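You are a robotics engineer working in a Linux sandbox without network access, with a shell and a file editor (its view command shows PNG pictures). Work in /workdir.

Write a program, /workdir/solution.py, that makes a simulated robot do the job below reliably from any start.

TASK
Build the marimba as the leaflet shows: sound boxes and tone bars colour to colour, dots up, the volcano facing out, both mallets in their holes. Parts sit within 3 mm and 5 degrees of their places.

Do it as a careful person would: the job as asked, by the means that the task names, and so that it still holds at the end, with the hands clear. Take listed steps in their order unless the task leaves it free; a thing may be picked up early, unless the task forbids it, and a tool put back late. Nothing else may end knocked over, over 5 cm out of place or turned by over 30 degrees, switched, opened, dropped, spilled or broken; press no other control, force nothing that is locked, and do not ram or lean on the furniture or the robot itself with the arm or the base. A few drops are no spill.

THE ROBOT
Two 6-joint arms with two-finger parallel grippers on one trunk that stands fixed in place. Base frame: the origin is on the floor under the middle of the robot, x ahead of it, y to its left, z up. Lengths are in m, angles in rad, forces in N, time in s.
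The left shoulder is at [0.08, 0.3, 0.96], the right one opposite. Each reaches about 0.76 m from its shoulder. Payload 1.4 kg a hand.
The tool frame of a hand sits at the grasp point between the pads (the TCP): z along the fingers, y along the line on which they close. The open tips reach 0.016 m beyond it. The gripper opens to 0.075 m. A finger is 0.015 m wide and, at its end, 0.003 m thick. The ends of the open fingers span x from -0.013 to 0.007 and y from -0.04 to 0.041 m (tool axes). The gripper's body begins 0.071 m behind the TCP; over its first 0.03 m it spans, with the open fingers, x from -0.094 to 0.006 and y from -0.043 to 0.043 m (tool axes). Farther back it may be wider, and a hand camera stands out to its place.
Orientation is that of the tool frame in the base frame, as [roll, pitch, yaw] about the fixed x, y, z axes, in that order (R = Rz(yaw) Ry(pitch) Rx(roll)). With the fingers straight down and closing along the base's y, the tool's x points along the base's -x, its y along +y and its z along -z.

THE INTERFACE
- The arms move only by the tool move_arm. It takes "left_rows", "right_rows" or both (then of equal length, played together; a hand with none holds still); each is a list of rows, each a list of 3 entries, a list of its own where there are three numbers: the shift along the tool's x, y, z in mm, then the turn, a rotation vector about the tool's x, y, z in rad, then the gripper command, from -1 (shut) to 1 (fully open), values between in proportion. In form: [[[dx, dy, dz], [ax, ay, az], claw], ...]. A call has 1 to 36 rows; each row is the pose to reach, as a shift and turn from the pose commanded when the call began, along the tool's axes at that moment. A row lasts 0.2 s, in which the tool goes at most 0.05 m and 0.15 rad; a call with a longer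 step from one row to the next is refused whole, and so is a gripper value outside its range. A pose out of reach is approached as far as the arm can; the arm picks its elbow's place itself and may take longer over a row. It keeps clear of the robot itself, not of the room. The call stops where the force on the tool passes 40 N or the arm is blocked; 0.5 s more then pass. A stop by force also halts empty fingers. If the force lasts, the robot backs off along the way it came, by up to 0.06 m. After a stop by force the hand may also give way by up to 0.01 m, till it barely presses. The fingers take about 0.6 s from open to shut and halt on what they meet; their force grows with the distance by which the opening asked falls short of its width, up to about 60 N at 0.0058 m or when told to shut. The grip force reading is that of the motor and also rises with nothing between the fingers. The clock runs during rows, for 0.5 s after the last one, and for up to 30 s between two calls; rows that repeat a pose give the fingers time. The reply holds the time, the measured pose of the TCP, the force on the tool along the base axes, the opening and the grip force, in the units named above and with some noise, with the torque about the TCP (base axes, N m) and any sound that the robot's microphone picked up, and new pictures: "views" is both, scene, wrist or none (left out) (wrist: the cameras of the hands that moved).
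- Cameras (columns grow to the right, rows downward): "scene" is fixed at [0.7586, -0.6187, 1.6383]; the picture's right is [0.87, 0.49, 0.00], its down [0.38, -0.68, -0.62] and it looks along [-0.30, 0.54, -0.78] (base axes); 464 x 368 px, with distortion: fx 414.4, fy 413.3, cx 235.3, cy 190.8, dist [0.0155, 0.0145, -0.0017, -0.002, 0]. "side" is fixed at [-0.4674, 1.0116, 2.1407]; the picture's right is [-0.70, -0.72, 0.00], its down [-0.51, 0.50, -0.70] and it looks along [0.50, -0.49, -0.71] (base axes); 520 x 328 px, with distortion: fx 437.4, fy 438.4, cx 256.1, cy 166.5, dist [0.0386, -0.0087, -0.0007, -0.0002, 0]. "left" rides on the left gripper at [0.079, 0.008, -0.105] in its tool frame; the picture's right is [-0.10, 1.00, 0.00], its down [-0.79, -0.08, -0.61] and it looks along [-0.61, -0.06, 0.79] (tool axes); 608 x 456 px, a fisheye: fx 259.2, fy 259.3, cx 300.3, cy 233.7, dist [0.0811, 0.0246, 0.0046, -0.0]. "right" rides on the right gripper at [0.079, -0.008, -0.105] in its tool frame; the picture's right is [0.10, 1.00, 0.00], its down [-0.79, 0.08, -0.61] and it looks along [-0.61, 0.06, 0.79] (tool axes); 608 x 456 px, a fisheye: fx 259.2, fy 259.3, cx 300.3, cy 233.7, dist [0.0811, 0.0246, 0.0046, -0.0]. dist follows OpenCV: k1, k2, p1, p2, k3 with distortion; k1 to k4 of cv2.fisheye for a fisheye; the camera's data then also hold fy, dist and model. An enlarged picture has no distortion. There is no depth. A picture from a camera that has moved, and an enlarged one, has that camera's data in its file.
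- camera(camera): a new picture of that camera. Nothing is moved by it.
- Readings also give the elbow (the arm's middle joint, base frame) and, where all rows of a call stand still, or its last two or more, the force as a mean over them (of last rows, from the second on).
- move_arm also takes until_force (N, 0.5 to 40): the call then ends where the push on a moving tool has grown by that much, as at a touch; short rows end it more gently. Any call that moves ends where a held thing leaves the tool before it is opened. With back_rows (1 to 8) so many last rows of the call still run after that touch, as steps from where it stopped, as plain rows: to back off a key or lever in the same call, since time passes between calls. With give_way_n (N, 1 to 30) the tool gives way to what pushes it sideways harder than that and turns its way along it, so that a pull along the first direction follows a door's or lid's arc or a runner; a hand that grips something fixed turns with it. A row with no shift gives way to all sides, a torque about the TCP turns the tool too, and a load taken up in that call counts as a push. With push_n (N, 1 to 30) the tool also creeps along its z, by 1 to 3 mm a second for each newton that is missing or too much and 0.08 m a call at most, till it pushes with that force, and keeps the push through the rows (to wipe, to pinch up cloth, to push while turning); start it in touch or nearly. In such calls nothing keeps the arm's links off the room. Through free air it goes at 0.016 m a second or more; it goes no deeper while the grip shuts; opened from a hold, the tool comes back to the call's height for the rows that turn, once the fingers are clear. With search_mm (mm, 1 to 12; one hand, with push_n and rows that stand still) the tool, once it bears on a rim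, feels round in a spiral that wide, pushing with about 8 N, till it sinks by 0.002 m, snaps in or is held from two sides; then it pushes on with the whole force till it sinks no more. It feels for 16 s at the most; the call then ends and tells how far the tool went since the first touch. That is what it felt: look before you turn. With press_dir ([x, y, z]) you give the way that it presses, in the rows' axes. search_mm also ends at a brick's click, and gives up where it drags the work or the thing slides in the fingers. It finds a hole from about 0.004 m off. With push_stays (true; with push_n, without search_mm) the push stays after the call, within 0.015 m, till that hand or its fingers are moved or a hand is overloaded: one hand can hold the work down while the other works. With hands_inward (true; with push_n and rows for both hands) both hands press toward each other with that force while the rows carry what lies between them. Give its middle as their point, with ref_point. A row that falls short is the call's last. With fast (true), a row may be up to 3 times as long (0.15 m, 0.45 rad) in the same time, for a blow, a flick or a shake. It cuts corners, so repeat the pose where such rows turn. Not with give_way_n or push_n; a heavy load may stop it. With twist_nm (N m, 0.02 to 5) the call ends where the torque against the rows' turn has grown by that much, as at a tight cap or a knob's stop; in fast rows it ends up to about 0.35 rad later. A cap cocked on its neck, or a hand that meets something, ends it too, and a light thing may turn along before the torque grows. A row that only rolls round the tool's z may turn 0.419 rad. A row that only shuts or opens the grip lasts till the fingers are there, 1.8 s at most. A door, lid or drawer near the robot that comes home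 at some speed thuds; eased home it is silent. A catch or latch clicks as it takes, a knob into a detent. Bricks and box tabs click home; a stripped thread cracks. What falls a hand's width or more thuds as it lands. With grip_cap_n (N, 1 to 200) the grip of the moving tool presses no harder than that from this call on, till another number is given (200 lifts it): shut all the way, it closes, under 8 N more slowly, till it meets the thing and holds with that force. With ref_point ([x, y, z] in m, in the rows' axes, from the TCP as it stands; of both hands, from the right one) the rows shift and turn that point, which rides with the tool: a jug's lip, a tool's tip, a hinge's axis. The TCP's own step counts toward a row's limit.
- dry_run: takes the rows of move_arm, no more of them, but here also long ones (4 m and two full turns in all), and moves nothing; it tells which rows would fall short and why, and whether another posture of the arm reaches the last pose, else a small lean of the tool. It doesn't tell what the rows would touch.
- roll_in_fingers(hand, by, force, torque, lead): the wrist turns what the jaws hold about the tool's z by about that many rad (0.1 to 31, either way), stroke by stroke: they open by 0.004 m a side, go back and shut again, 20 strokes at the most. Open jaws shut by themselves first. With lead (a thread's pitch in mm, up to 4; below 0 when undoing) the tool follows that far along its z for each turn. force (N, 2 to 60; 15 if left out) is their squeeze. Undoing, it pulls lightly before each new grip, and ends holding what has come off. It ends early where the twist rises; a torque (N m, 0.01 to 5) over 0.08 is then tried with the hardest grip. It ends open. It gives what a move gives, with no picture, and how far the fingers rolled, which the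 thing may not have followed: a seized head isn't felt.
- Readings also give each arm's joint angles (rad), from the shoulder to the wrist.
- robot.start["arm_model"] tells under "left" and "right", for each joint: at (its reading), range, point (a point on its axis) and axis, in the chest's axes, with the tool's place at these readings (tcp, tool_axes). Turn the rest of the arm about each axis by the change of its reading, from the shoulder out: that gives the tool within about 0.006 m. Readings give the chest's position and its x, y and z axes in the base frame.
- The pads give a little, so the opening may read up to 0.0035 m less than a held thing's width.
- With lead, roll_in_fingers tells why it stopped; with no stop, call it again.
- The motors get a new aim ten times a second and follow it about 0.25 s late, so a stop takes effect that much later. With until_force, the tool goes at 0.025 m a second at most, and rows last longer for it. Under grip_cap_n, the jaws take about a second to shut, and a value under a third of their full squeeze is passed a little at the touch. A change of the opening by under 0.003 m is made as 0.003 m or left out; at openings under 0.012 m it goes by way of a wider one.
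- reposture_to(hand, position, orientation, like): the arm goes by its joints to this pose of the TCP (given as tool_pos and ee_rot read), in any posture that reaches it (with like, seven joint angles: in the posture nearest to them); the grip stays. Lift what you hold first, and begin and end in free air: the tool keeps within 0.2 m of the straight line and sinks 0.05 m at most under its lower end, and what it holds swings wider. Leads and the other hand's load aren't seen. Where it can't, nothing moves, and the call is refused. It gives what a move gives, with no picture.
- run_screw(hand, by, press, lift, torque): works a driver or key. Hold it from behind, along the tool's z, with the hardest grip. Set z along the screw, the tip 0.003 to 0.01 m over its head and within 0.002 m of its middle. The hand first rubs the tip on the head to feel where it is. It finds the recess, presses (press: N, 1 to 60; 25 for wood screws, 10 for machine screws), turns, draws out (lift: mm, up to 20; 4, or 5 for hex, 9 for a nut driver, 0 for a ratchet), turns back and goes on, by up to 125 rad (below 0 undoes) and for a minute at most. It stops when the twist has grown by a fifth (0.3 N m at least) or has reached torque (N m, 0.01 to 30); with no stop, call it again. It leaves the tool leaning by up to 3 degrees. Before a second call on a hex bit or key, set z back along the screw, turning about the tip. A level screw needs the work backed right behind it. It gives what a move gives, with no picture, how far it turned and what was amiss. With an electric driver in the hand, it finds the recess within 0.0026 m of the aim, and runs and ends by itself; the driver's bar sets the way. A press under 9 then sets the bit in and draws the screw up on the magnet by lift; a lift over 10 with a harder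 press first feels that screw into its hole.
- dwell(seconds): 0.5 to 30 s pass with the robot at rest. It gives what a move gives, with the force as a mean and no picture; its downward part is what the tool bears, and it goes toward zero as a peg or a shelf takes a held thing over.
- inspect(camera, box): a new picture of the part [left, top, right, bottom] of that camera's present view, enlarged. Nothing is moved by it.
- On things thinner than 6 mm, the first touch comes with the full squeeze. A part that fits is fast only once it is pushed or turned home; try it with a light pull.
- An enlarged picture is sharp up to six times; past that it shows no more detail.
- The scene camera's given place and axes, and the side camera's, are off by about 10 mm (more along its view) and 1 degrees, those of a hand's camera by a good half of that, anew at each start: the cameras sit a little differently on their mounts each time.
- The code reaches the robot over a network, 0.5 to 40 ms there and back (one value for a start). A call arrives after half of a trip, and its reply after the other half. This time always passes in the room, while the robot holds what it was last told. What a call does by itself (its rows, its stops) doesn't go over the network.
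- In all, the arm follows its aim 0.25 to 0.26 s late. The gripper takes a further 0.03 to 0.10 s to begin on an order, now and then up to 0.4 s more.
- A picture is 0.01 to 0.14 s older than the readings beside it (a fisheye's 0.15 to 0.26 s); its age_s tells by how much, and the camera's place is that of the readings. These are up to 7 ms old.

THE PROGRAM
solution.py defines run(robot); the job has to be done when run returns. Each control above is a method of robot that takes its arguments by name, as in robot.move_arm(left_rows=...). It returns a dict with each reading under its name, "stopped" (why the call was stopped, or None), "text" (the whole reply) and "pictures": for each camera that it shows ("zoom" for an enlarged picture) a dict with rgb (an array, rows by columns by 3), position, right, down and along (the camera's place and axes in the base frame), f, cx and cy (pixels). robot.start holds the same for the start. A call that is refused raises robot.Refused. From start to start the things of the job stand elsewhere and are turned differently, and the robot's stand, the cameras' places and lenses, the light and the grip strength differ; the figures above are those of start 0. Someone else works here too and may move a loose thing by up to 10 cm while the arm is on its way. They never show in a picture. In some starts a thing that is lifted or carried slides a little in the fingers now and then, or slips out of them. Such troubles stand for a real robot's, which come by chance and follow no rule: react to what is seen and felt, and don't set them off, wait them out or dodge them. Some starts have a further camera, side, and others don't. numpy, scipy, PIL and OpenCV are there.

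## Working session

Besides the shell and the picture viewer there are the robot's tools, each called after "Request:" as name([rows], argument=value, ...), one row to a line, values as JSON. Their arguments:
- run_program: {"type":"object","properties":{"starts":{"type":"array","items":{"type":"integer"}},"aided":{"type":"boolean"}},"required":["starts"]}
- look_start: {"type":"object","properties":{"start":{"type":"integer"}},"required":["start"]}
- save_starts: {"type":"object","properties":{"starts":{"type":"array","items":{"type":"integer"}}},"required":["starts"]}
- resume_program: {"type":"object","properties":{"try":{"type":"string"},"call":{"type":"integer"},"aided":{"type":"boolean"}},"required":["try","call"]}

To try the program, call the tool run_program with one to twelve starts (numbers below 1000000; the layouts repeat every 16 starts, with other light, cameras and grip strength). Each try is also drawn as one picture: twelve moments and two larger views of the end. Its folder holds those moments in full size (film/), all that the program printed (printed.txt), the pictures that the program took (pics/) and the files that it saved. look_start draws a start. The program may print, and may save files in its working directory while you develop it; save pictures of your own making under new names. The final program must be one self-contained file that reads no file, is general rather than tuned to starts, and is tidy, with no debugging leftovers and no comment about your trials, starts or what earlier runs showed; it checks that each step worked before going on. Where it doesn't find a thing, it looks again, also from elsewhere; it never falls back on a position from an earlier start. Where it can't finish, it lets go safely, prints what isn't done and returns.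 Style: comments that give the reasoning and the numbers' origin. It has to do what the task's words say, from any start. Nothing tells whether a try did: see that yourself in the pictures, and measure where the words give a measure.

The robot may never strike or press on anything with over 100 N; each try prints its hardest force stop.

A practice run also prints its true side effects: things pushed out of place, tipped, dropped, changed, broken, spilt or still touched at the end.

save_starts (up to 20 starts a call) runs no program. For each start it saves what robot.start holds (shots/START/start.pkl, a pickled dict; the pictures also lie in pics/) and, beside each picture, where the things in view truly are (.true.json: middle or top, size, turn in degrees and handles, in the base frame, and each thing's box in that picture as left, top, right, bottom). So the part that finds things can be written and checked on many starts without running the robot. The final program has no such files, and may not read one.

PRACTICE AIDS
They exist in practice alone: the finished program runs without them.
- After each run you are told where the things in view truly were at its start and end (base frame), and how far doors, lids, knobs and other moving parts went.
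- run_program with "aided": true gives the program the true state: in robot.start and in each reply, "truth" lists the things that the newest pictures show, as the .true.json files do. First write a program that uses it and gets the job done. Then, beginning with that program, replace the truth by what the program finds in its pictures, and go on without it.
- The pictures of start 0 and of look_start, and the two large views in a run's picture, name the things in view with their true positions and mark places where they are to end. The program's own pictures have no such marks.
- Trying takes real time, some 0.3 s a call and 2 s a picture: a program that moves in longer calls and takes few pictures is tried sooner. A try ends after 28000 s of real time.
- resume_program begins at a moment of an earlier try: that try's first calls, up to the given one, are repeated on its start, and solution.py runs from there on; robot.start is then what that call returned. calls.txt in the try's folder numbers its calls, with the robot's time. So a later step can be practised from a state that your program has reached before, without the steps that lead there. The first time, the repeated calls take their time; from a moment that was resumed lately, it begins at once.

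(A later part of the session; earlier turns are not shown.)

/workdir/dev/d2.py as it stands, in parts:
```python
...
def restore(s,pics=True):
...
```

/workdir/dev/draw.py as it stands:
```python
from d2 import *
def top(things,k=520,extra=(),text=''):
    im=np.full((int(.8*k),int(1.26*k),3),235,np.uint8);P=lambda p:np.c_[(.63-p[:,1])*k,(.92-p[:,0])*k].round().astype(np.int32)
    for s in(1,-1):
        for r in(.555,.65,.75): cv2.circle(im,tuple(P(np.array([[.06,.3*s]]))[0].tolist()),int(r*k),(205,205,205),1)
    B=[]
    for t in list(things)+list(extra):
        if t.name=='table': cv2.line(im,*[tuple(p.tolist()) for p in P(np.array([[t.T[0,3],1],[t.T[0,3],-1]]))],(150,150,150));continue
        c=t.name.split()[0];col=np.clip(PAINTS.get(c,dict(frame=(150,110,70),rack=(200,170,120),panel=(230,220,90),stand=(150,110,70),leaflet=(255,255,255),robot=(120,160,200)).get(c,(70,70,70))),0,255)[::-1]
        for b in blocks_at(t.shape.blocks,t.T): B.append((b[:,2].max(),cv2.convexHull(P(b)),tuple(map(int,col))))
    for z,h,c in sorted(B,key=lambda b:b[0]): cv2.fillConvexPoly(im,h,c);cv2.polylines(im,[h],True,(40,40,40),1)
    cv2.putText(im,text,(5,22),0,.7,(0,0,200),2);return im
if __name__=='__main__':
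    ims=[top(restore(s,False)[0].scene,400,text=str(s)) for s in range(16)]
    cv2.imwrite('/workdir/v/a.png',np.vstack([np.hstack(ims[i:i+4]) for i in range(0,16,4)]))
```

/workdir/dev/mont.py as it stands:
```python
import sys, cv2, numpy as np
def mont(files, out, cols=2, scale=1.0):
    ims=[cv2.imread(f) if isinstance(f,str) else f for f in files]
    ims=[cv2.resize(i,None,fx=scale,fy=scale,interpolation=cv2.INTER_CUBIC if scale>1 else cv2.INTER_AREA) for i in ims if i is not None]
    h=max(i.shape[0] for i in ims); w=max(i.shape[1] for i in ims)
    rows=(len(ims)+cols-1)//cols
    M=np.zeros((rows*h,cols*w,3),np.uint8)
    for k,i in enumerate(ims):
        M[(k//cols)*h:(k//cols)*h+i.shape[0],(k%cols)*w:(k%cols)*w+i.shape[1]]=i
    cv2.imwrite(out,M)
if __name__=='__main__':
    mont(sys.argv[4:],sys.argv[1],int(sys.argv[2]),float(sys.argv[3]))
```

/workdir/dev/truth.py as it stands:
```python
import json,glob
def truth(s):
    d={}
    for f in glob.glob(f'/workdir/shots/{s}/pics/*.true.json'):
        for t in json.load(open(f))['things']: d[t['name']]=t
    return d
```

```bash
cd /workdir; cat src/j_nudge.py
```

```text
# ======================================================================================
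# Nudging: what the fingers can't get round is first dragged or pushed to where they can
# ======================================================================================

# Attitudes of the tool against the arm's plane: leaning outward, leaning sideways, and rolled.
STANCES = np.array([ry(-out) @ rx(aside) @ rz(roll) @ FINGERS_DOWN for out, aside, roll in
                    DEG * grid((-20, 0, 15, 28, 38, 46, 54, 62), (0, -18, 18, -36, 36), (0, -45, 45, -85, 85, -108, 108))])
SHUT_TIPS = MM * grid((-4.6, 6), (-3, 3), [FINGER_TIP])
STROKES = MM * np.array([8, 16, 26, 38, 52, 68, 86, 106, 128])
# A press (N) that stands out from the joints' friction, and the share of a drag that a bar and other things follow.
PRESS, BAR_FOLLOWS, OTHER_FOLLOWS = 5, 0.5, 0.8

# The tool's pose at the start, the touched point in the thing's axes, its move, and the thing's pose after that.
Nudge = collections.namedtuple("Nudge", "arm tool point move press follows end")


def touches(group):
    """Free points near the middle and the ends of the top and side faces of the first of some things,
    in its own axes, with their normals. The frame is too heavy to be dragged by its top."""
    found, thing, shape = [], group[0], group[0].shape
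    top, blocks = carry(thing.T, shape.hull)[:, 2].max(), shape.blocks[:2 if thing.name in PARTS else None]
    for block in blocks[np.ptp(blocks, axis=1).max(1) > 0.025].reshape(-1, 2, 2, 2, 3):
        for face in (block[0], block[1], block[:, 0], block[:, 1], block[:, :, 0], block[:, :, 1]):
            middle, spans = face.mean((0, 1)), [(face[1] - face[0]).mean(0) / 2, (face[:, 1] - face[:, 0]).mean(0) / 2]
            normal = unit(np.cross(*spans))
            normal *= np.sign(normal @ (middle - block.mean((0, 1, 2))))
            long = max(spans, key=lambda span: norm(thing.T[:2, :3] @ span))
            for share in (0, -1, 1) if norm(thing.T[:2, :3] @ long) > 0.024 else (0,):
                point, rise = middle + share * (long - 0.009 * unit(long)), thing.T[2, :3] @ normal
                height = spot(thing.T, point)[2]
                if abs(rise) < 0.3 and height > TABLE_TOP + 5 * MM or shape is not FRAME and rise > 0.8 and height > top - 0.025:
                    found.append((point, normal))
    return [(point, normal) for point, normal in found
            if trace(spot(thing.T, point + 0.04 * normal), -(thing.T[:3, :3] @ normal)[None], group)[0][0] > 0.038]


def towed(thing, T, point, ways, lengths):
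    """The poses (ways, lengths) of a thing whose point is moved in straight lines. It swings in behind
    that point like a trailer: at the rate at which the rubbing of all its underside is least."""
    hitch, outline = spot(T, point), carry(T, thing.shape.hull)[:, :2]
    lever = (spot(T, thing.shape.middle) - hitch) * [1, 1, 0]
    rate = norm(lever) / (lever @ lever + norm(outline - (hitch + lever)[:2]).max() ** 2)
    before = np.arctan2(np.cross(-ways, lever)[:, 2], -ways @ lever)[:, None]
    turn = 2 * np.arctan(np.tan(before / 2) * np.exp(-rate * lengths)) - before
    return pose(rz(turn), hitch + ways[:, None] * lengths[:, None]) @ shift(-hitch) @ T


class Nudges:
    """A best-first search for strokes that bring a thing, and the things that ride on it, to a pose for which
    `worth` gives a finite price. An arm that holds a bar rakes with its far end; others use their shut fingers."""

    def __init__(self, world, thing, worth, arms):
        self.world, self.thing, self.worth, group = world, thing, worth, world.group(thing)
        self.blocks = blocks_at(solid(group), inv(self.thing.T))
        self.spaces = [world.space(arm, group, HOME) for arm in arms]
        self.touches = touches(group)
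        # Loose parts on the table may be shoved along, at a price, unless they lie near its edge.
        self.edge = world["table"].T[0, 3]
        others = [thing for thing in world.scene if thing not in group and not world.holder(thing)]
        loose = [thing for thing in others if thing.name in PARTS and thing.centre[2] < TABLE_TOP + 0.03
                 and thing.centre[0] > self.edge + 0.07]
        self.firm, self.loose = solid([thing for thing in others if thing not in loose]), solid(loose + [world["trunk"]])

    def stances(self, space, T, point, normal):
        """The best few poses of the tool for touching a point, with their prices."""
        arm, place, side = space.arm, spot(T, point), T[:3, :3] @ normal * [1, 1, 0]
        R = rz(np.arctan2(place[1] + 0.3 * arm.side, place[0] - 0.06)) @ STANCES
        tips = (carry(arm.hold, arm.held.shape.hull) if arm.held else SHUT_TIPS) @ np.swapaxes(R, 1, 2)
        lowest = tips[..., 2].min(1, keepdims=True)
        weights = np.exp((lowest - tips[..., 2]) / (2 * MM))
        tools = pose(R, place - np.c_[np.einsum("nk,nkc->nc", weights, tips[..., :2]) / weights.sum(1)[:, None], lowest])
        own, pushes = blocks_at(self.blocks, T), norm(side) > 0.8
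        q, margin = arm.solve(tools)
        tools = tools[margin > -0.2]
        if pushes:
            # The tip starts so far off the side that what is above it clears the thing's top edge.
            gaps = np.arange(6, 50, 5) * MM
            trials = (shift(np.outer(gaps, side))[:, None] @ tools).reshape(-1, 4, 4)
            front = blocks_at(arm.held.shape.blocks, trials @ arm.hold) if arm.held else hand_blocks(trials, 0.0)[:, :8]
            clear = (clearance(front, own, 5 * MM) > 4 * MM).reshape(len(gaps), -1)
            tools = trials.reshape(len(gaps), -1, 4, 4)[clear.argmax(0), np.arange(len(tools))][clear.any(0)]
        elif arm.held:
            tools = tools[:0]
        q, margin = arm.solve(shift(np.outer([3 * MM, 30 * MM], UP))[:, None] @ tools)
        good = margin.min(0) > 0.02
        tools, q, margin = tools[good], q[:, good], margin[0, good]
        room = np.minimum(self.room(space, q[0], own), self.room(space, q[1]))
        prices = np.where(room > 0, tightness(room / 2) + strain(q[0], margin) + 0.7 * (1 + tools[:, 2, 2]), np.inf)
        chosen = assorted(tools, prices, 3)
        return tools[chosen], prices[chosen]

    @staticmethod
    def room(space, q, also=None):
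        room = space.room(q, space.arm.width if space.arm.held else 0.0, 2 * ROOMY, also)
        return np.minimum(room, space.load_room(q, space.arm.load)) if space.arm.held and len(q) else room

    def strokes(self, T):
        """Every stroke that can be made with the thing at this pose, and its price."""
        at_first = [clearance(blocks_at(self.blocks, T[None]), blocks, MM)[0] for blocks in (self.firm, self.loose)]
        nearest = min(spot(T, self.thing.shape.middle)[0] - MM, self.edge + 0.025)
        for point, normal in self.touches:
            stances = [(space, *self.stances(space, T, point, normal)) for space in self.spaces]
            if not any(len(tools) for _, tools, _ in stances):
                continue
            inward = -T[:3, :3] @ normal
            pushes = abs(inward[2]) < 0.6
            angles = (np.arctan2(inward[1], inward[0]) + np.array([0, -20, 20]) * DEG if pushes
                      else heading(self.world["rack" if "rack" in self.world.things else "frame"].T) + np.arange(16) * np.pi / 8)
            ways, follows = rz(angles)[..., 0], 1 if pushes else BAR_FOLLOWS if self.thing.shape in BARS else OTHER_FOLLOWS
            ends = towed(self.thing, T, point, ways, follows * STROKES)
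            firm, loose = (np.maximum(min(first, 0) - clearance(blocks_at(self.blocks, ends.reshape(-1, 4, 4)), blocks, MM), 0)
                           .reshape(ends.shape[:2]) for first, blocks in zip(at_first, (self.firm, self.loose)))
            fine = (firm < 2.5 * MM) & (spot(ends, self.thing.shape.middle)[..., 0] > nearest)
            if pushes:
                fine &= (ends[..., :3, :3] @ -normal * ways[:, None]).sum(-1) > np.cos(35 * DEG)
            else:
                below = spot(T, point) + ways[:, None] * (STROKES[:, None] + 4 * MM) - 4 * MM * UP
                below = np.einsum("wkij,wkj->wki", inv(ends)[..., :3, :3], below - ends[..., :3, 3])
                fine &= self.thing.shape.depth_inside(below.reshape(-1, 3)).reshape(fine.shape) > 0
            fine = np.logical_and.accumulate(fine, 1)
            price = 1 + 0.3 * pushes + STROKES / 0.15 + np.cumsum(np.minimum(loose / 0.01, 1), 1) * 0.6
            for space, tools, prices in stances:
                for tool, own_price in zip(tools, prices):
                    q, margin = space.arm.solve(shift(ways[:, None] * STROKES[:, None] + 3 * MM * UP) @ tool)
                    good, room = np.logical_and.accumulate(fine & (margin > 0.01), 1), np.zeros(fine.shape)
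                    room[good] = self.room(space, q[good])
                    room = np.minimum.accumulate(room, 1)
                    for way, k in zip(*np.nonzero(room > 0)):
                        yield (price[way, k] + own_price + tightness(room[way, k]) / 2,
                               Nudge(space.arm, tool, point, ways[way] * STROKES[k], 0 if pushes else PRESS, follows, ends[way, k]))

    def cell(self, T):
        turn = heading(T @ inv(self.thing.T)) * self.thing.shape.radius
        return tuple(np.round(np.append((spot(T, self.thing.shape.middle) - self.thing.centre)[:2], turn) / 0.009).astype(int))

    def first(self, rounds):
        """The first stroke of the cheapest series, or None. The search is drawn to the open table before each shoulder."""
        waiting, seen, opened, best = [(0.0, 0.0, self.thing.T, None)], {self.cell(self.thing.T)}, [], (np.inf, None)
        while waiting and len(opened) < rounds:
            _, spent, T, first = waiting.pop(0)
            marks = carry(T, self.thing.shape.hull)
            if spent + 2 > best[0] or any(norm(marks - other).max() < 0.025 for other in opened):
                continue
            opened.append(marks)
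            strokes, fresh = list(self.strokes(T)), []
            if strokes and not first:
                shunned = self.world.shunning(self.thing, inv(T) @ np.array([nudge.tool for _, nudge in strokes]))
                strokes = [(price + extra, nudge) for (price, nudge), extra in zip(strokes, shunned)]
            for price, nudge in sorted(strokes, key=lambda stroke: stroke[0]):
                if self.cell(nudge.end) not in seen:
                    seen.add(self.cell(nudge.end))
                    fresh.append((spent + price, nudge.end, first or nudge))
            for (total, end, start), worth in zip(fresh, self.worth(np.array([end for _, end, _ in fresh])) if fresh else ()):
                if total + worth < best[0]:
                    best = total + worth, start
                x, y, _ = spot(end, self.thing.shape.middle)
                waiting.append((total + np.hypot(x - 0.4, abs(y) - 0.4) / 0.04, total, end, start))
            waiting.sort(key=lambda entry: entry[0])
        TRACE('search', self.thing.name, len(opened), len(seen), round(best[0], 1))
        return best[1]


def nudge(world, thing, plan):
    """Come down on the thing or beside it, make the stroke, and find it again."""
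    arm, planned = plan.arm, thing.T
    world.attempt = thing, inv(planned) @ plan.tool
    world.park(world.other(arm))
    world.travel(arm, arm.solve(shift(0.03 * UP) @ plan.tool)[0], None if arm.held else 0.0)
    world.look(arm, [thing] + [arm.held] * bool(arm.held), thing.centre)
    if thing.away_from(planned) > 10 * MM:
        raise Setback(f"the {thing.name} isn't quite where it was")
    tool = shift(spot(thing.T, plan.point) - spot(planned, plan.point)) @ plan.tool
    arm.glide(shift(HOVER * UP) @ tool)
    arm.settle(tool, FINGERTIPS, 2 * MM, UP)
    arm.glide(tool)
    slack, before = 0 if plan.press else 6 * MM, thing.T
    went = arm.haul(plan.move + slack * unit(plan.move), plan.press)
    end = towed(thing, before, plan.point, unit(went[None]), plan.follows * np.array([max(norm(went) - slack, 0)]))[0, 0]
    for member in world.group(thing):
        member.T = end @ inv(before) @ member.T
    world.suspects.add(thing.name)
    arm.glide(shift(0.03 * UP - slack * unit(went)) @ arm.tool)
    world.track(thing, [world.picture(arm.name, PAST_FINGERS)] + world.close_ups(thing.centre, thing.shape.radius + 0.06),
                norm(went) / 3 + 0.01)
    world.look(arm, [thing], thing.centre)
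    TRACE('nudged', thing, before, plan.end)
    if thing.away_from(before) < 0.3 * norm(carry(plan.end, thing.shape.hull) - carry(planned, thing.shape.hull)).max():
        raise Setback(f"the {thing.name} hardly moved")


def grasp_prices(world, lead, shape, poses, slacks, without=()):
    """A function that tells, for poses of `lead`, the price of the best grasp on a part that goes along
    with it from one of `poses`. Only some of the grasps are tried that the things in between leave free."""
    grasps, group = grasps_of(shape).leaning(LEANS[:3]), world.group(lead)
    tools = (poses[:, None] @ (grasps.T @ grasps.lean)).reshape(-1, 4, 4)
    steep = np.nonzero(tools[:, 2, 2] < -0.4)[0]
    tools, grasps = tools[steep], grasps[steep % len(grasps)]
    blocks = hand_blocks(tools, grasps.width + slacks[0])
    room = (blocks[..., 2].min(-1) - TABLE_TOP - PADS[:HAND_BLOCKS]).min(-1)
    around = [thing for thing in group if thing.shape is not shape]
    if around:
        room[room > 0] = clearance(blocks[room > 0], solid(around), ROOMY, PADS[:HAND_BLOCKS])
    chosen = assorted(tools, np.where(room > 0, grasps.cost + tightness(room), np.inf), 110)
    grasps = Grasps(inv(lead.T) @ tools[chosen], grasps.width[chosen], (grasps.cost + bool(around) * tightness(room))[chosen])
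    spaces = [world.space(arm, group + list(without), HOME) for arm in world.arms.values()]

    def prices(leads):
        least = np.full(len(leads), np.inf)
        for stops in (Stops(space, shape, leads, grasps, slacks[[0, 2]]) for space in spaces):
            np.minimum.at(least, stops.place, stops.cost)
        return least

    return prices
```

```bash
cd /workdir; cat src/k_task.py; cat dev/dbg.py; cat dev/kinsim.py
```

```text
# ======================================================================================
# The job
# ======================================================================================

# The leaflet's steps after the frame. Within a step the order is free.
STEPS = [BOX_NAMES[:4], BOX_NAMES[4:], ["panel"], BAR_NAMES[:4], BAR_NAMES[4:], MALLET_NAMES]
HANDOVER_PRICE, FAIR_PRICE, MOST_SETBACKS = 1.5, 9, 40

# How a part gets to its seat: the stop at which it is taken (None if it is in hand), and the handovers on the way.
Plan = collections.namedtuple("Plan", "cost start meetings")


def usable_grasps(world, thing):
    grasps = grasps_of(thing.shape)
    return Grasps(grasps.T, grasps.width, grasps.cost + world.shunning(thing, grasps.T))


def takings(world, arm, thing):
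    return stops_to_take(world, arm, thing, usable_grasps(world, thing).leaning(LEANS), HOME)


def joined(stops):
    return Grasps(*(np.concatenate([getattr(stop.grasp, column) for stop in stops]) for column in ("T", "width", "cost", "number")))


def plan_for(world, thing):
    """The cheapest way to the seat: in one grasp, or from hand to hand once or twice. None if there is none."""
    holder, berth, grasps = world.holder(thing), seat_of(world, thing.name), usable_grasps(world, thing)
    takes = {} if holder else {arm: takings(world, arm, thing) for arm in world.arms.values()}
    if not holder and not any(takes.values()):
        return None
    puts = {arm: stops_to_put(world, arm, thing, berth, grasps, HOME) for arm in world.arms.values()}
    plans = [Plan(np.inf, None, [])]
    if holder:
        held = present_grasp(holder)
        stop = stops_to_put(world, holder, thing, berth, held, HOME).best()
        plans += [Plan(stop.cost + world.shunning(thing, held.T)[0], None, [])] if stop else []
    for arm, take_at in takes.items():
        both, i, j = np.intersect1d(take_at.grasps.number, puts[arm].grasps.number, return_indices=True)
        for k in assorted(grasps.T[both], take_at.cost[i] + puts[arm].cost[j] - grasps.cost[both], 20):
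            if take_at[i[k]] and puts[arm][j[k]]:
                plans.append(Plan(take_at[i[k]].cost + puts[arm][j[k]].cost - grasps.cost[both[k]], take_at[i[k]], []))
    best = min(plans, key=lambda plan: plan.cost)
    if best.cost < HANDOVER_PRICE + 1:
        return best
    firsts = ([(holder, None, held, 0)] if holder else
              [(arm, stop, stop.grasp, stop.cost) for arm, stops in takes.items() for stop in stops.some(12)])
    lasts = {arm: stops.some(24) for arm, stops in puts.items()}
    middles, chains = grasps[assorted(grasps.T, grasps.cost, 90)], []
    onward = {arm: np.array([crowding(stop.grasp, middles) + stop.cost for stop in stops]) for arm, stops in lasts.items()}
    for arm, start, grasp, cost in firsts:
        stops = lasts[world.other(arm)]
        for stop, price in zip(stops, crowding(grasp, joined(stops)) if stops else ()):
            chains.append((cost + HANDOVER_PRICE + price + stop.cost, arm, start, [grasp, stop.grasp]))
        if lasts[arm]:
            prices = cost + 2 * HANDOVER_PRICE + crowding(grasp, middles) + middles.cost + onward[arm]
            chains += [(prices[last, k], arm, start, [grasp, middles[[k]], lasts[arm][last].grasp])
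                       for last, k in zip(*np.nonzero(prices <= np.sort(prices, None)[:60].max()))]
    known = {}
    for cost, arm, start, chain_ in sorted(chains, key=lambda entry: entry[0]):
        if cost + 0.6 >= best.cost or len(known) > (25 if np.isfinite(best.cost) else 150):
            break
        meetings = []
        for giver, given, taken in zip((arm, world.other(arm)), chain_, chain_[1:]):
            key = giver.name, given.number[0], taken.number[0], given is not chain_[0]
            if all(meetings) and key not in known:
                known[key] = meeting(world, giver, thing, given, taken)
            meetings.append(known.get(key))
        if all(meetings) and cost + sum(each.cost for each in meetings) < best.cost:
            best = Plan(cost + sum(each.cost for each in meetings), start, meetings)
    return best if np.isfinite(best.cost) else None


def best_taking(world, thing):
    stops = [takings(world, arm, thing).best() for arm in world.arms.values()]
    return min(filter(None, stops), key=lambda stop: stop.cost, default=None)


class Job:
    def __init__(self, robot):
        self.world, self.first_poses = World(robot), {}

    def due(self):
        """The parts that are still to be fitted in the earliest step that has any."""
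        return next(filter(None, ([name for name in step if name not in self.world.seated] for step in STEPS)), [])

    def strayed(self, thing, poses):
        """How far furniture is from where it was before it was nudged, as a share of the 5 cm or 30 degrees allowed."""
        first = self.first_poses.get(thing.name, thing.T)
        turn = (poses @ inv(first))[..., :2, 0]
        return np.maximum(norm(spot(poses, thing.shape.middle) - spot(first, thing.shape.middle)) / 0.05,
                          np.abs(np.arctan2(turn[..., 1], turn[..., 0])) / (30 * DEG))

    def try_nudge(self, thing, worth, rounds):
        plan = Nudges(self.world, thing, worth, list(self.world.arms.values())).first(rounds)
        if plan:
            self.first_poses.setdefault(thing.name, thing.T)
            TRACE('do', 'nudge', thing, plan)
            nudge(self.world, thing, plan)
        return bool(plan)

    def set_aside(self, thing):
        stop = best_taking(self.world, thing)
        if stop:
            TRACE('do', 'aside', thing, stop)
            take(self.world, thing, stop)
            lay_down(self.world, stop.arm)
        return bool(stop)

    def make_way(self, thing, rounds):
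        """Do one thing toward a part that can't be fitted as matters stand: bring its seat within
        reach, take away a part that hinders the grasp, or nudge it. Gives whether anything was done."""
        world, frame, berth = self.world, self.world["frame"], seat_of(self.world, thing.name)
        if not any(stops_to_put(world, arm, thing, berth, grasps_of(thing.shape), HOME).best() for arm in world.arms.values()):
            prices = grasp_prices(world, frame, thing.shape, frame.T @ berth.poses[-2:], LEAVING_SLACKS)
            return self.try_nudge(frame, lambda poses: np.where(self.strayed(frame, poses) < 0.85, 2 * prices(poses), np.inf), 2)
        near = [other for other in world.scene if other.name in PARTS and other is not thing and other.name not in world.seated
                and other.shape is not MALLET and clearance(solid([other])[None], solid([thing]), 0.07)[0] < 0.07]
        now, *freed = [grasp_prices(world, thing, thing.shape, thing.T[None], TAKING_SLACKS, without)(thing.T[None])[0]
                       for without in [[]] + [[other] for other in near]]
        on_top = [other.centre[2] > thing.centre[2] + 5 * MM and clearance(solid([other])[None], solid([thing]), 4 * MM)[0] < 4 * MM
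                  and lain_down(other) is None for other in near]
        for k in np.argsort(freed):
            if (freed[k] < min(now - 1, 3) or on_top[k]) and self.set_aside(near[k]):
                return True
        lead = world["stand"] if "stand" in world.things and thing in world.group(world["stand"]) else thing
        prices = grasp_prices(world, lead, thing.shape, thing.T[None], TAKING_SLACKS)
        return self.try_nudge(lead, lambda poses: 1.5 * prices(poses) + 2 * (lead is not thing) * (self.strayed(lead, poses) > 0.75), rounds)

    def step(self):
        """One move toward the goal, chosen afresh from how things stand. Gives False when nothing is left to do."""
        world, due = self.world, self.due()
        for arm in world.arms.values():
            if arm.held:
                plan = arm.held.name in due and plan_for(world, arm.held)
                TRACE('do', 'held', arm.held, plan)
                if not plan:
                    lay_down(world, arm)
                elif plan.meetings:
                    hand_over(world, plan.meetings[0])
                else:
                    put(world, arm, seat_of(world, arm.held.name))
                return True
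        stand = world.things.get("stand")
        if stand and len(world.group(stand)) == 1 and self.strayed(stand, stand.T) > 0.8:
            if self.try_nudge(stand, lambda poses: np.where(self.strayed(stand, poses) < 0.6, 3 * self.strayed(stand, poses), np.inf), 10):
                return True
        plans = {}
        for name in due:
            plans[name] = plan_for(world, world[name])
            if plans[name] and plans[name].cost < FAIR_PRICE:
                break
        else:
            for rounds in (4, 40):
                if any(self.make_way(world[name], rounds) for name in due):
                    return True
        if not any(plans.values()):
            if due:
                raise Setback(f"the {due[0]} can't be reached")
            return False
        name = min(filter(plans.get, plans), key=lambda name: plans[name].cost)
        TRACE('do', 'take', world[name], plans[name])
        take(world, world[name], plans[name].start)
        return True

    def recover(self):
        """After a setback: remember what failed, and settle what the hands still hold."""
        world = self.world
        world.failures += [world.attempt] if world.attempt else []
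        world.attempt = None
        for arm in world.arms.values():
            if arm.held:
                arm.grip(0)
                if arm.width < EMPTY_JAWS:
                    world.lose(arm)
                elif arm.held.name in world.suspects and not world.find_in_hand(arm):
                    world.back_out(arm)
                    lay_down(world, arm)
            world.back_out(arm)

    def work(self):
        """Step after step, each from what is known by then. Looking round waits until the hands are
        empty, unless the frame is in doubt. It is done when a last look finds every part in its seat."""
        world, setbacks, upset = self.world, 0, False
        while setbacks < MOST_SETBACKS:
            try:
                TRACE('step', self)
                if upset:
                    self.recover()
                upset, world.attempt = False, None
                busy = any(arm.held for arm in world.arms.values())
                if "frame" not in world.things:
                    world.take_stock(world.survey())
                elif "frame" in world.suspects or not busy and (world.suspects or PARTS.keys() - world.things.keys()):
                    world.review()
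                elif not self.step() and world.all_home():
                    return
            except Setback as setback:
                print(f"Setback: {setback}.")
                TRACE('setback', setback)
                setbacks, upset = setbacks + 1, True

    def wind_up(self):
        """Empty the hands, take them clear and tell what is left."""
        for arm in self.world.arms.values():
            for action in (lambda: arm.held and lay_down(self.world, arm), lambda: self.world.park(arm)):
                try:
                    action()
                except Setback as setback:
                    print(f"Setback: {setback}.")
        left = [name for name in SEATS if name not in self.world.seated]
        print("Not fitted: " + ", ".join(left) + "." if left else "The marimba is built.")


def run(robot):
    job = Job(robot)
    job.work()
    job.wind_up()
import pickle,time,os,sys,traceback,resource
np.set_printoptions(precision=1,suppress=True,linewidth=200)
class Spy:
    def __init__(s,robot,n=0): s.r=robot;s.start=robot.start;s.Refused=robot.Refused;s.n=n;s.t=0;s.t0=time.time();s.inside=0
    def __getattr__(s,n):
        if n.startswith('__'): raise AttributeError(n)
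        def call(**kw):
            t=time.time()
            try: r=getattr(s.r,n)(**kw)
            finally: s.n+=1;s.inside+=time.time()-t
            s.t=r.get('t',s.t)
            snd=[l for l in r.get('text','').splitlines() if 'sound' in l.lower() or 'heard' in l.lower()]
            if snd and 'none' not in snd[0].lower(): say('SOUND',snd[0][:100])
            return r
        return call
SPY=None;MOVES=[];STATE={};BRIEF=[]
def say(*a):
    with open('log.txt','a') as f: f.write(f'[{SPY.n} t{SPY.t:.0f} r{time.time()-SPY.t0:.0f}] '+' '.join(map(str,a))+'\n')
def _overlay(view,sought,scene):
    im=view.raw[:,:,::-1].copy();e=Edges(view,sought,scene,spacing=4,most=900)
    if len(e):
        for u,s,p in zip(e.pixels,e.agreement(),e.plain): im[int(round(u[1])),int(round(u[0]))]=(0,255,0) if s>.5 else (255,128,0) if p else (255,0,255)
    return im
def short(n): return n.replace(' box','B').replace(' bar','b').replace(' mallet','M')
def TRACE(kind,*A):
    if kind=='look':
        arm,views,sought,scores,eye,own,wanted=A;w=STATE['job'].world
        say('look',arm.name[0],len(views),'eye',(eye.basis@eye.moved)*1000,'; '.join(f'{short(t.name)} {s:.2f}/{c:.0f}'+(f' {norm((own[t].basis@own[t].moved)[:3])*1000:.1f}' if t in own else '') for t,(s,c) in scores.items() if s<.5 and c>25 or t in wanted or t.name=='frame'),'SUS '+str(w.suspects) if w.suspects else '')
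        os.makedirs('looks',exist_ok=True);pickle.dump(({n:t.T for n,t in w.things.items()},[(v.camera,v.T,v.f,v.centre,[l.T for l in v.riders],[l.T for l in v.others],v.raw[::40,::40].sum()) for v in views],w.gains),open(f'looks/{SPY.n:04d}.pkl','wb'))
    elif kind=='step': checkpoint(A[0])
    elif kind=='do':
        what,t,p=A;n=short(t.name)
        if what=='take': s=f'| {n} {p.start.arm.name[0].upper()}{p.cost:.1f}'+'h'*len(p.meetings)
        elif what=='held': s='lay' if not p else 'H' if p.meetings else f'p{p.cost:.1f}'
        elif what=='aside': s=f'| ASIDE {n}'
        else: s=f'| {"drag" if p.press else "push"}{"*" if p.arm.held else ""} {n} {p.arm.name[0].upper()}({p.move[0]*1000:.0f},{p.move[1]*1000:.0f})'
        BRIEF.append(s);say('DO',s)
    elif kind=='setback': BRIEF.append(f'!{SPY.n}');say('SETBACK',A[0])
    elif kind=='reached':
        arm,thing,stop,miss=A;say('reached',thing.name,f'miss {miss*1000:.1f} room {stop.room*1000:.1f} open {stop.opening*1000:.0f}','off(tool)',(inv(tool_of(stop))@arm.tool)[:3,3]*1000,'q',np.round(arm.q,2).tolist())
    elif kind=='closed': say('closed',f'{A[0].width*1000:.1f}/{A[2]*1000:.1f}')
    elif kind=='lined': say('lined',f'miss {A[2]*1000:.1f} moved {A[3]*1000:.1f}')
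    elif kind=='stroke': say('stroke short',A[2]*1000)
    elif kind=='lowered': say('lowered',A[2].mean(0)*1000,f'zmax {A[2][:,2].max()*1000:.1f}')
    elif kind=='put': say('put',A[0].name,(A[0].centre-spot(A[1],A[0].shape.middle))*1000,f'{np.degrees(np.arccos(min(A[0].T[2,2],1))):.1f}deg')
    elif kind=='nudged': say('nudged',A[0].name,'went',(A[0].centre-spot(A[1],A[0].shape.middle))*1000,f'{heading(A[0].T@inv(A[1]))/DEG:.0f}deg planned',(spot(A[2],A[0].shape.middle)-spot(A[1],A[0].shape.middle))*1000,f'{heading(A[2]@inv(A[1]))/DEG:.0f}deg')
    elif kind=='doubt': say('doubt',A[0],f'{A[1]:.2f}/{A[2]:.0f} colour {A[3]:.2f}')
    elif kind=='part':
        if 'stocked' in STATE or A[0]>2: say('part',A[0],A[1],f'{A[2]:.2f} {A[3]:.2f}',A[4].centre*1000 if A[4].T is not None else '')
    elif kind=='fingers': pass
    else: say(kind,*A)
_send=Arm.send
def send(s,aims,opening=None,**o):
    m0,a0=s.motors.copy(),s.aim.copy()
    try: return _send(s,aims,opening,**o)
    finally: MOVES.append((SPY.n,s.side,m0,a0,np.array(aims),s.motors.copy(),bool(s.held),sys._getframe(1).f_code.co_name))
Arm.send=send
def shape_names(): return dict(frame=FRAME,rack=RACK,table=TABLE,leaflet=LEAFLET,stand=STAND,trunk=TRUNK,**{n:p[0] for n,p in PARTS.items()})
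def checkpoint(job):
    w=job.world;os.makedirs('ck',exist_ok=True)
    if not os.path.exists('ck/start.pk'): pickle.dump(SPY.start,open('ck/start.pk','wb'))
    if 'frame' in w.things: STATE['stocked']=1
    d=dict(n=SPY.n,things={n:(t.T,t.doubt) for n,t in w.things.items()},arms={n:{k:(v.name if k=='held' and v else v) for k,v in a.__dict__.items() if k!='robot'} for n,a in w.arms.items()},
           rest={k:v for k,v in w.__dict__.items() if k not in('robot','arms','things','attempt','failures')},failures=[(t.name,T) for t,T in w.failures+[w.attempt]*bool(w.attempt and sys._getframe(2).f_locals.get('upset'))],job={k:v for k,v in job.__dict__.items() if k!='world'})
    pickle.dump(d,open(f'ck/{SPY.n:04d}.pkl','wb'));pickle.dump(MOVES,open('moves.pkl','wb'))
def load_job(path,robot):
    d=pickle.load(open(path,'rb'));robot.n=d['n']
    robot.start=pickle.load(open(os.path.dirname(path)+'/start.pk','rb'))
    job=Job(robot);w=job.world;SH=shape_names();w.things={}
    for n,(T,doubt) in d['things'].items(): w.things[n]=Thing(n,SH[n],T);w.things[n].doubt=doubt
    w.__dict__.update(d['rest']);job.__dict__.update(d['job']);w.failures=[(w.things.get(n) or Thing(n,None,None),T) for n,T in d['failures']]
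    for n,a in w.arms.items():
        a.__dict__.update(d['arms'][n]);a.held=w.things[a.held] if a.held else None
    return job
def run(robot):
    global SPY
    SPY=Spy(robot)
    if robot.start['t']>5:
        job=load_job(open('/workdir/resume.txt').read().strip(),SPY);STATE['stocked']=1
    else: job=Job(SPY)
    STATE['job']=job
    try:
        if 'experiment' in globals(): experiment(job)
        else: job.work();job.wind_up()
    except Exception: say(traceback.format_exc());print(traceback.format_exc()[-900:])
    checkpoint(job);say('END',' '.join(BRIEF))
    print(f'{SPY.n} calls, real {time.time()-SPY.t0:.0f}s, in robot {SPY.inside:.0f}s, cpu {time.process_time():.0f}s, {resource.getrusage(0).ru_maxrss//1024}MB')
"offline run of the job's logic with a perfect robot and no pictures"
from d2 import *
import traceback
L=lib.__dict__;OUT=[];T0=time.time();ROWS=[0]
def tr(kind,*A):
    if kind=='do':
        what,t,p=A;n=t.name.replace(' box','B').replace(' bar','b').replace(' mallet','M')
        if what=='take': OUT.append(f'| {n} {p.start.arm.name[0].upper()}{p.cost:.1f}')
        elif what=='held': OUT.append('lay' if not p else 'H' if p.meetings else f'p{p.cost:.1f}')
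        elif what=='aside': OUT.append(f'| ASIDE {n}')
        else: OUT.append(f'| {"drag" if p.press else "push"}{"*" if p.arm.held else ""} {n} {p.arm.name[0].upper()}({p.move[0]*1000:.0f},{p.move[1]*1000:.0f})')
    elif kind=='search' and (A[1]>4 or not np.isfinite(A[3])): OUT.append(f'<{A[0]} {A[1]} {A[3]}>')
L['TRACE']=tr
def follow(s,path,opening=None,rest=1,force=0):
    ROWS[0]+=len(path)+3.5;s.lash=np.zeros(6);m=path[-1]
    for _ in range(3): m=path[-1]-s.give(m,s.lash,s.errors)
    s.motors=m
    if opening is not None and not s.held: s.width=s.opening=float(opening)
    s.carry_along()
def grip(s,o): s.opening=s.width=o if o else s.want-1.5*MM
def haul(s,move,press): s.follow([s.solve(shift(move)@s.tool)[0]]);return move
Arm.follow=follow;Arm.grip=grip;Arm.haul=haul;Arm.settle=lambda s,goal,*a,**k:(s.follow([s.solve(goal)[0]]) if len(a)<3 else 0,0)[1]
_close=close_on
def close(w,arm,t,stop): arm.want=stop.grasp.width[0];_close(w,arm,t,stop)
L['close_on']=close
def look(s,arm,wanted=(),close_up=None): s.suspects.clear();return []
World.look=look;World.track=lambda *a:0;World.picture=lambda *a:0;World.close_ups=lambda *a:[]
def simulate(s):
    global T0
    OUT.clear();ROWS[0]=0;T0=time.time();w,_=restore(s,False);job=Job(w.robot);job.world=w
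    for a in w.arms.values(): a.follow([HOME],.075)
    bad=0
    for k in range(130):
        try:
            w.attempt=None
            if not job.step(): break
        except Setback as e:
            OUT.append(f'!!{e}');bad+=1
            if w.attempt: w.failures.append(w.attempt)
            if bad>4 or "can't be reached" in str(e): break
        except Exception: traceback.print_exc();break
    print(f'L{s} seated {len(w.seated)} {time.time()-T0:.0f}s sim {ROWS[0]*.2:.0f}s',' '.join(OUT),flush=True);pickle.dump({n:t.T for n,t in w.things.items()},open(f'/tmp/end{s}.pkl','wb'));return job
if __name__=='__main__':
    for s in map(int,sys.argv[1:]): simulate(s)
```

```bash
cd /workdir; free -m; cat dev/d2.py | head -40; cat dev/draw3.py; export OMP_NUM_THREADS=1; cd dev; ls; (timeout 1500 python kinsim.py 0 1 2 3 4 5 6 7 > /tmp/k1.txt 2>&1 &) ; (timeout 1500 python kinsim.py 8 9 10 11 12 13 14 15 > /tmp/k2.txt 2>&1 &); sleep 5; cat /tmp/k1.txt
```

```text
               total        used        free      shared  buff/cache   available
Mem:            3984         351        3400          13         464        3633
Swap:              0           0           0
from lib import *
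import lib
def world_from(s,pics=True):
    st,rec=survey(s)
    class Rb: start=st
    w=World(Rb);return w,[w.put_arms(View(r['pic'],r['cam'],r['arms'])) for r in rec if pics]
def report(w,s):
    t=truth(s);f=t['marimba frame'];F=pose(rz(f['yaw']*DEG),(*f['centre'][:2],.74))@shift((-.011,.002,0));G=F@inv(w['frame'].T);bad=[]
    for n,th in w.things.items():
        b=t.get(n.replace(' bar',' dotted tone bar').replace(' box',' sound box'))
        if b:
            T=G@th.T;e=norm(T[:3,3]-b['centre'])*1000;tl=np.degrees(np.arccos(np.clip(T[2,2],-1,1)))
            if e>5 or abs(tl-b['tilt'])>3.5: bad.append(f'{n} {e:.1f} tilt {tl:.0f}/{b["tilt"]}')
    d=gap(F,w['frame'].T)
    return f"gauge {d[0]*1000:.0f}mm {d[1]/DEG:.1f}deg edge {w['table'].T[0,3]-w['frame'].T[0,3]:.3f} missing {[n for n in list(PARTS)+['rack','leaflet','stand'] if n not in w.things]} {bad}"
def dump(w,s,views): pickle.dump(({n:t.T for n,t in w.things.items()},{n:(a.errors,a.doubt) for n,a in w.arms.items()},w.gains,{v.f*1e6+v.raw[::50,::50].sum():v.T for v in views}),open(f'/workdir/data/w{s}.pkl','wb'))
SH=dict(frame=FRAME,rack=RACK,table=TABLE,leaflet=LEAFLET,stand=STAND,trunk=TRUNK,**{n:p[0] for n,p in PARTS.items()})
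def restore(s,pics=True):
    T,E,G,V=pickle.load(open(f'/workdir/data/w{s}.pkl','rb'));w,views=world_from(s,pics);w.gains=G;keep=[]
    for n,a in w.arms.items(): a.errors,a.doubt=E[n]
    w.things={n:Thing(n,SH[n],t) for n,t in T.items()}
    for v in views:
        k=v.f*1e6+v.raw[::50,::50].sum()
        if k in V:
            w.put_arms(v);X=V[k]@inv(v.T);v.T=V[k];v.balance(G[v.camera]);keep.append(v)
            for r in v.riders: r.T=X@r.T
    return w,keep
def crops(w,views,names,n=4,size=300,grow=.03):
    rows=[]
    for name in names:
        t=w[name] if isinstance(name,str) else name;sc=[x for x in w.scene if x is not t]+[t];best=sorted(views,key=lambda v:-len(Edges(v,[t],sc,spacing=12)))[:n];row=[]
        for v in best:
            c,z=v.project(t.centre);h=(t.shape.radius+grow)*v.f/z;k=size/2/h;im=overlay(v,[t],sc,scale=k,spacing=6/k)
            row.append(cv2.getRectSubPix(im,(size,size),tuple(map(float,c*k))))
        rows.append(np.hstack(row))
    return np.vstack(rows)
if __name__=='__main__':
    for s in map(int,sys.argv[1:]):
        t0=time.time()
        def tr(kind,*A):
from draw import *
ims=[]
for s in map(int,sys.argv[1:]):
    w=restore(s,False)[0];T=pickle.load(open(f'/tmp/end{s}.pkl','rb'))
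    for n,t in T.items(): w[n].T=t
    ims.append(top(w.scene,640,text=str(s))[20:-20])
if len(ims)%2: ims.append(ims[0]*0)
cv2.imwrite('/workdir/v/a0.png',np.vstack([np.hstack(ims[i:i+2]) for i in range(0,len(ims),2)]))
build.py
c1.py
c10.py
c11.py
c2.py
c3.py
c4.py
c5.py
c6.py
c7.py
c8.py
c9.py
d1.py
d2.py
d3.py
d4.py
dbg.py
draw.py
draw2.py
draw3.py
f1.py
g1.py
kin.py
kinsim.py
lib.py
m1.py
m2.py
m3.py
m4.py
m5.py
m6.py
mont.py
o1.py
o2.py
p1.py
p2.py
p3.py
pmodels.py
q1.py
r1.py
r2.py
r3.py
r4.py
r5.py
rl.py
spy.py
stitch.py
sub.py
survey_base.py
t.py
top.py
tri.py
truth.py
x1.py
x2.py
x3.py
y1.py
y2.py
y3.py
y4.py
y5.py
```

```bash
cd /workdir/dev; export OMP_NUM_THREADS=1; cat draw.py; cat lib.py; cat > draw4.py <<'E'
from draw import *
ims=[]
for s in map(int,sys.argv[1:]):
    w=restore(s,False)[0]
    ims.append(top(w.scene,640,text=str(s))[20:-20])
if len(ims)%2: ims.append(ims[0]*0)
cv2.imwrite('/workdir/v/a0.png',np.vstack([np.hstack(ims[i:i+2]) for i in range(0,len(ims),2)]))
E
python draw4.py 0 4 9 12 13 2
```

```text
from d2 import *
def top(things,k=520,extra=(),text=''):
    im=np.full((int(.8*k),int(1.26*k),3),235,np.uint8);P=lambda p:np.c_[(.63-p[:,1])*k,(.92-p[:,0])*k].round().astype(np.int32)
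    for s in(1,-1):
        for r in(.555,.65,.75): cv2.circle(im,tuple(P(np.array([[.06,.3*s]]))[0].tolist()),int(r*k),(205,205,205),1)
    B=[]
    for t in list(things)+list(extra):
        if t.name=='table': cv2.line(im,*[tuple(p.tolist()) for p in P(np.array([[t.T[0,3],1],[t.T[0,3],-1]]))],(150,150,150));continue
        c=t.name.split()[0];col=np.clip(PAINTS.get(c,dict(frame=(150,110,70),rack=(200,170,120),panel=(230,220,90),stand=(150,110,70),leaflet=(255,255,255),robot=(120,160,200)).get(c,(70,70,70))),0,255)[::-1]
        for b in blocks_at(t.shape.blocks,t.T): B.append((b[:,2].max(),cv2.convexHull(P(b)),tuple(map(int,col))))
    for z,h,c in sorted(B,key=lambda b:b[0]): cv2.fillConvexPoly(im,h,c);cv2.polylines(im,[h],True,(40,40,40),1)
    cv2.putText(im,text,(5,22),0,.7,(0,0,200),2);return im
if __name__=='__main__':
    ims=[top(restore(s,False)[0].scene,400,text=str(s)) for s in range(16)]
    cv2.imwrite('/workdir/v/a.png',np.vstack([np.hstack(ims[i:i+4]) for i in range(0,16,4)]))
import sys,glob,json,pickle,os,time
sys.path.insert(0,'/workdir/dev')
def load_src(*names):
    for f in sorted(glob.glob('/workdir/src/*.py')):
        if not names or os.path.basename(f)[0] in names: exec(compile(open(f).read(),f,'exec'),globals())
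load_src(*os.environ.get('SRC',''))
np.set_printoptions(precision=2,suppress=True,linewidth=170)
from mont import mont
from truth import truth
def load_pic(f):
    j=json.load(open(f[:-4]+'.json'));j['rgb']=cv2.imread(f)[:,:,::-1].copy();return j
def overlay(view,sought,scene,scale=1,crop=None,spacing=2,col=None):
    im=cv2.resize(view.raw[:,:,::-1],None,fx=scale,fy=scale,interpolation=cv2.INTER_CUBIC)
    e=Edges(view,sought,scene,spacing=spacing,most=9000);a=e.agreement()
    for u,s,p in zip((e.pixels+.5)*scale-.5,a,e.plain):
        c=col or ((0,255,0) if s>.5 else (255,128,0) if p else (255,0,255))
        x,y=int(round(u[0])),int(round(u[1]));im[y:y+1+(scale>1.6),x:x+1+(scale>1.6)]=c
    if crop is not None:
        uv=view.project(np.vstack([carry(t.T,t.shape.hull) for t in crop]))[0]*scale
        lo=np.maximum(uv.min(0)-15,0).astype(int);hi=(uv.max(0)+15).astype(int);im=im[lo[1]:hi[1],lo[0]:hi[0]]
    return im
def unfish(p,f=230,W=760,H=620):
    K=np.array([[p['f'],0,p['cx']],[0,p['fy'],p['cy']],[0,0,1]]);N=np.array([[f,0,W/2],[0,f,H/2+20],[0,0,1.]])
    m=cv2.fisheye.initUndistortRectifyMap(K,np.array(p['dist'],float),np.eye(3),N,(W,H),cv2.CV_32FC1)
    o=dict(p);o.update(rgb=cv2.remap(p['rgb'],*m,cv2.INTER_CUBIC,borderMode=cv2.BORDER_REPLICATE),f=f,cx=N[0,2],cy=N[1,2]);return o
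def survey(s):
    st,rec=pickle.load(open(f'/workdir/data/{s}.pkl','rb'))
    for r in rec: r['pic']['rgb']=cv2.imdecode(r['pic']['rgb'],1)
    return st,rec
```

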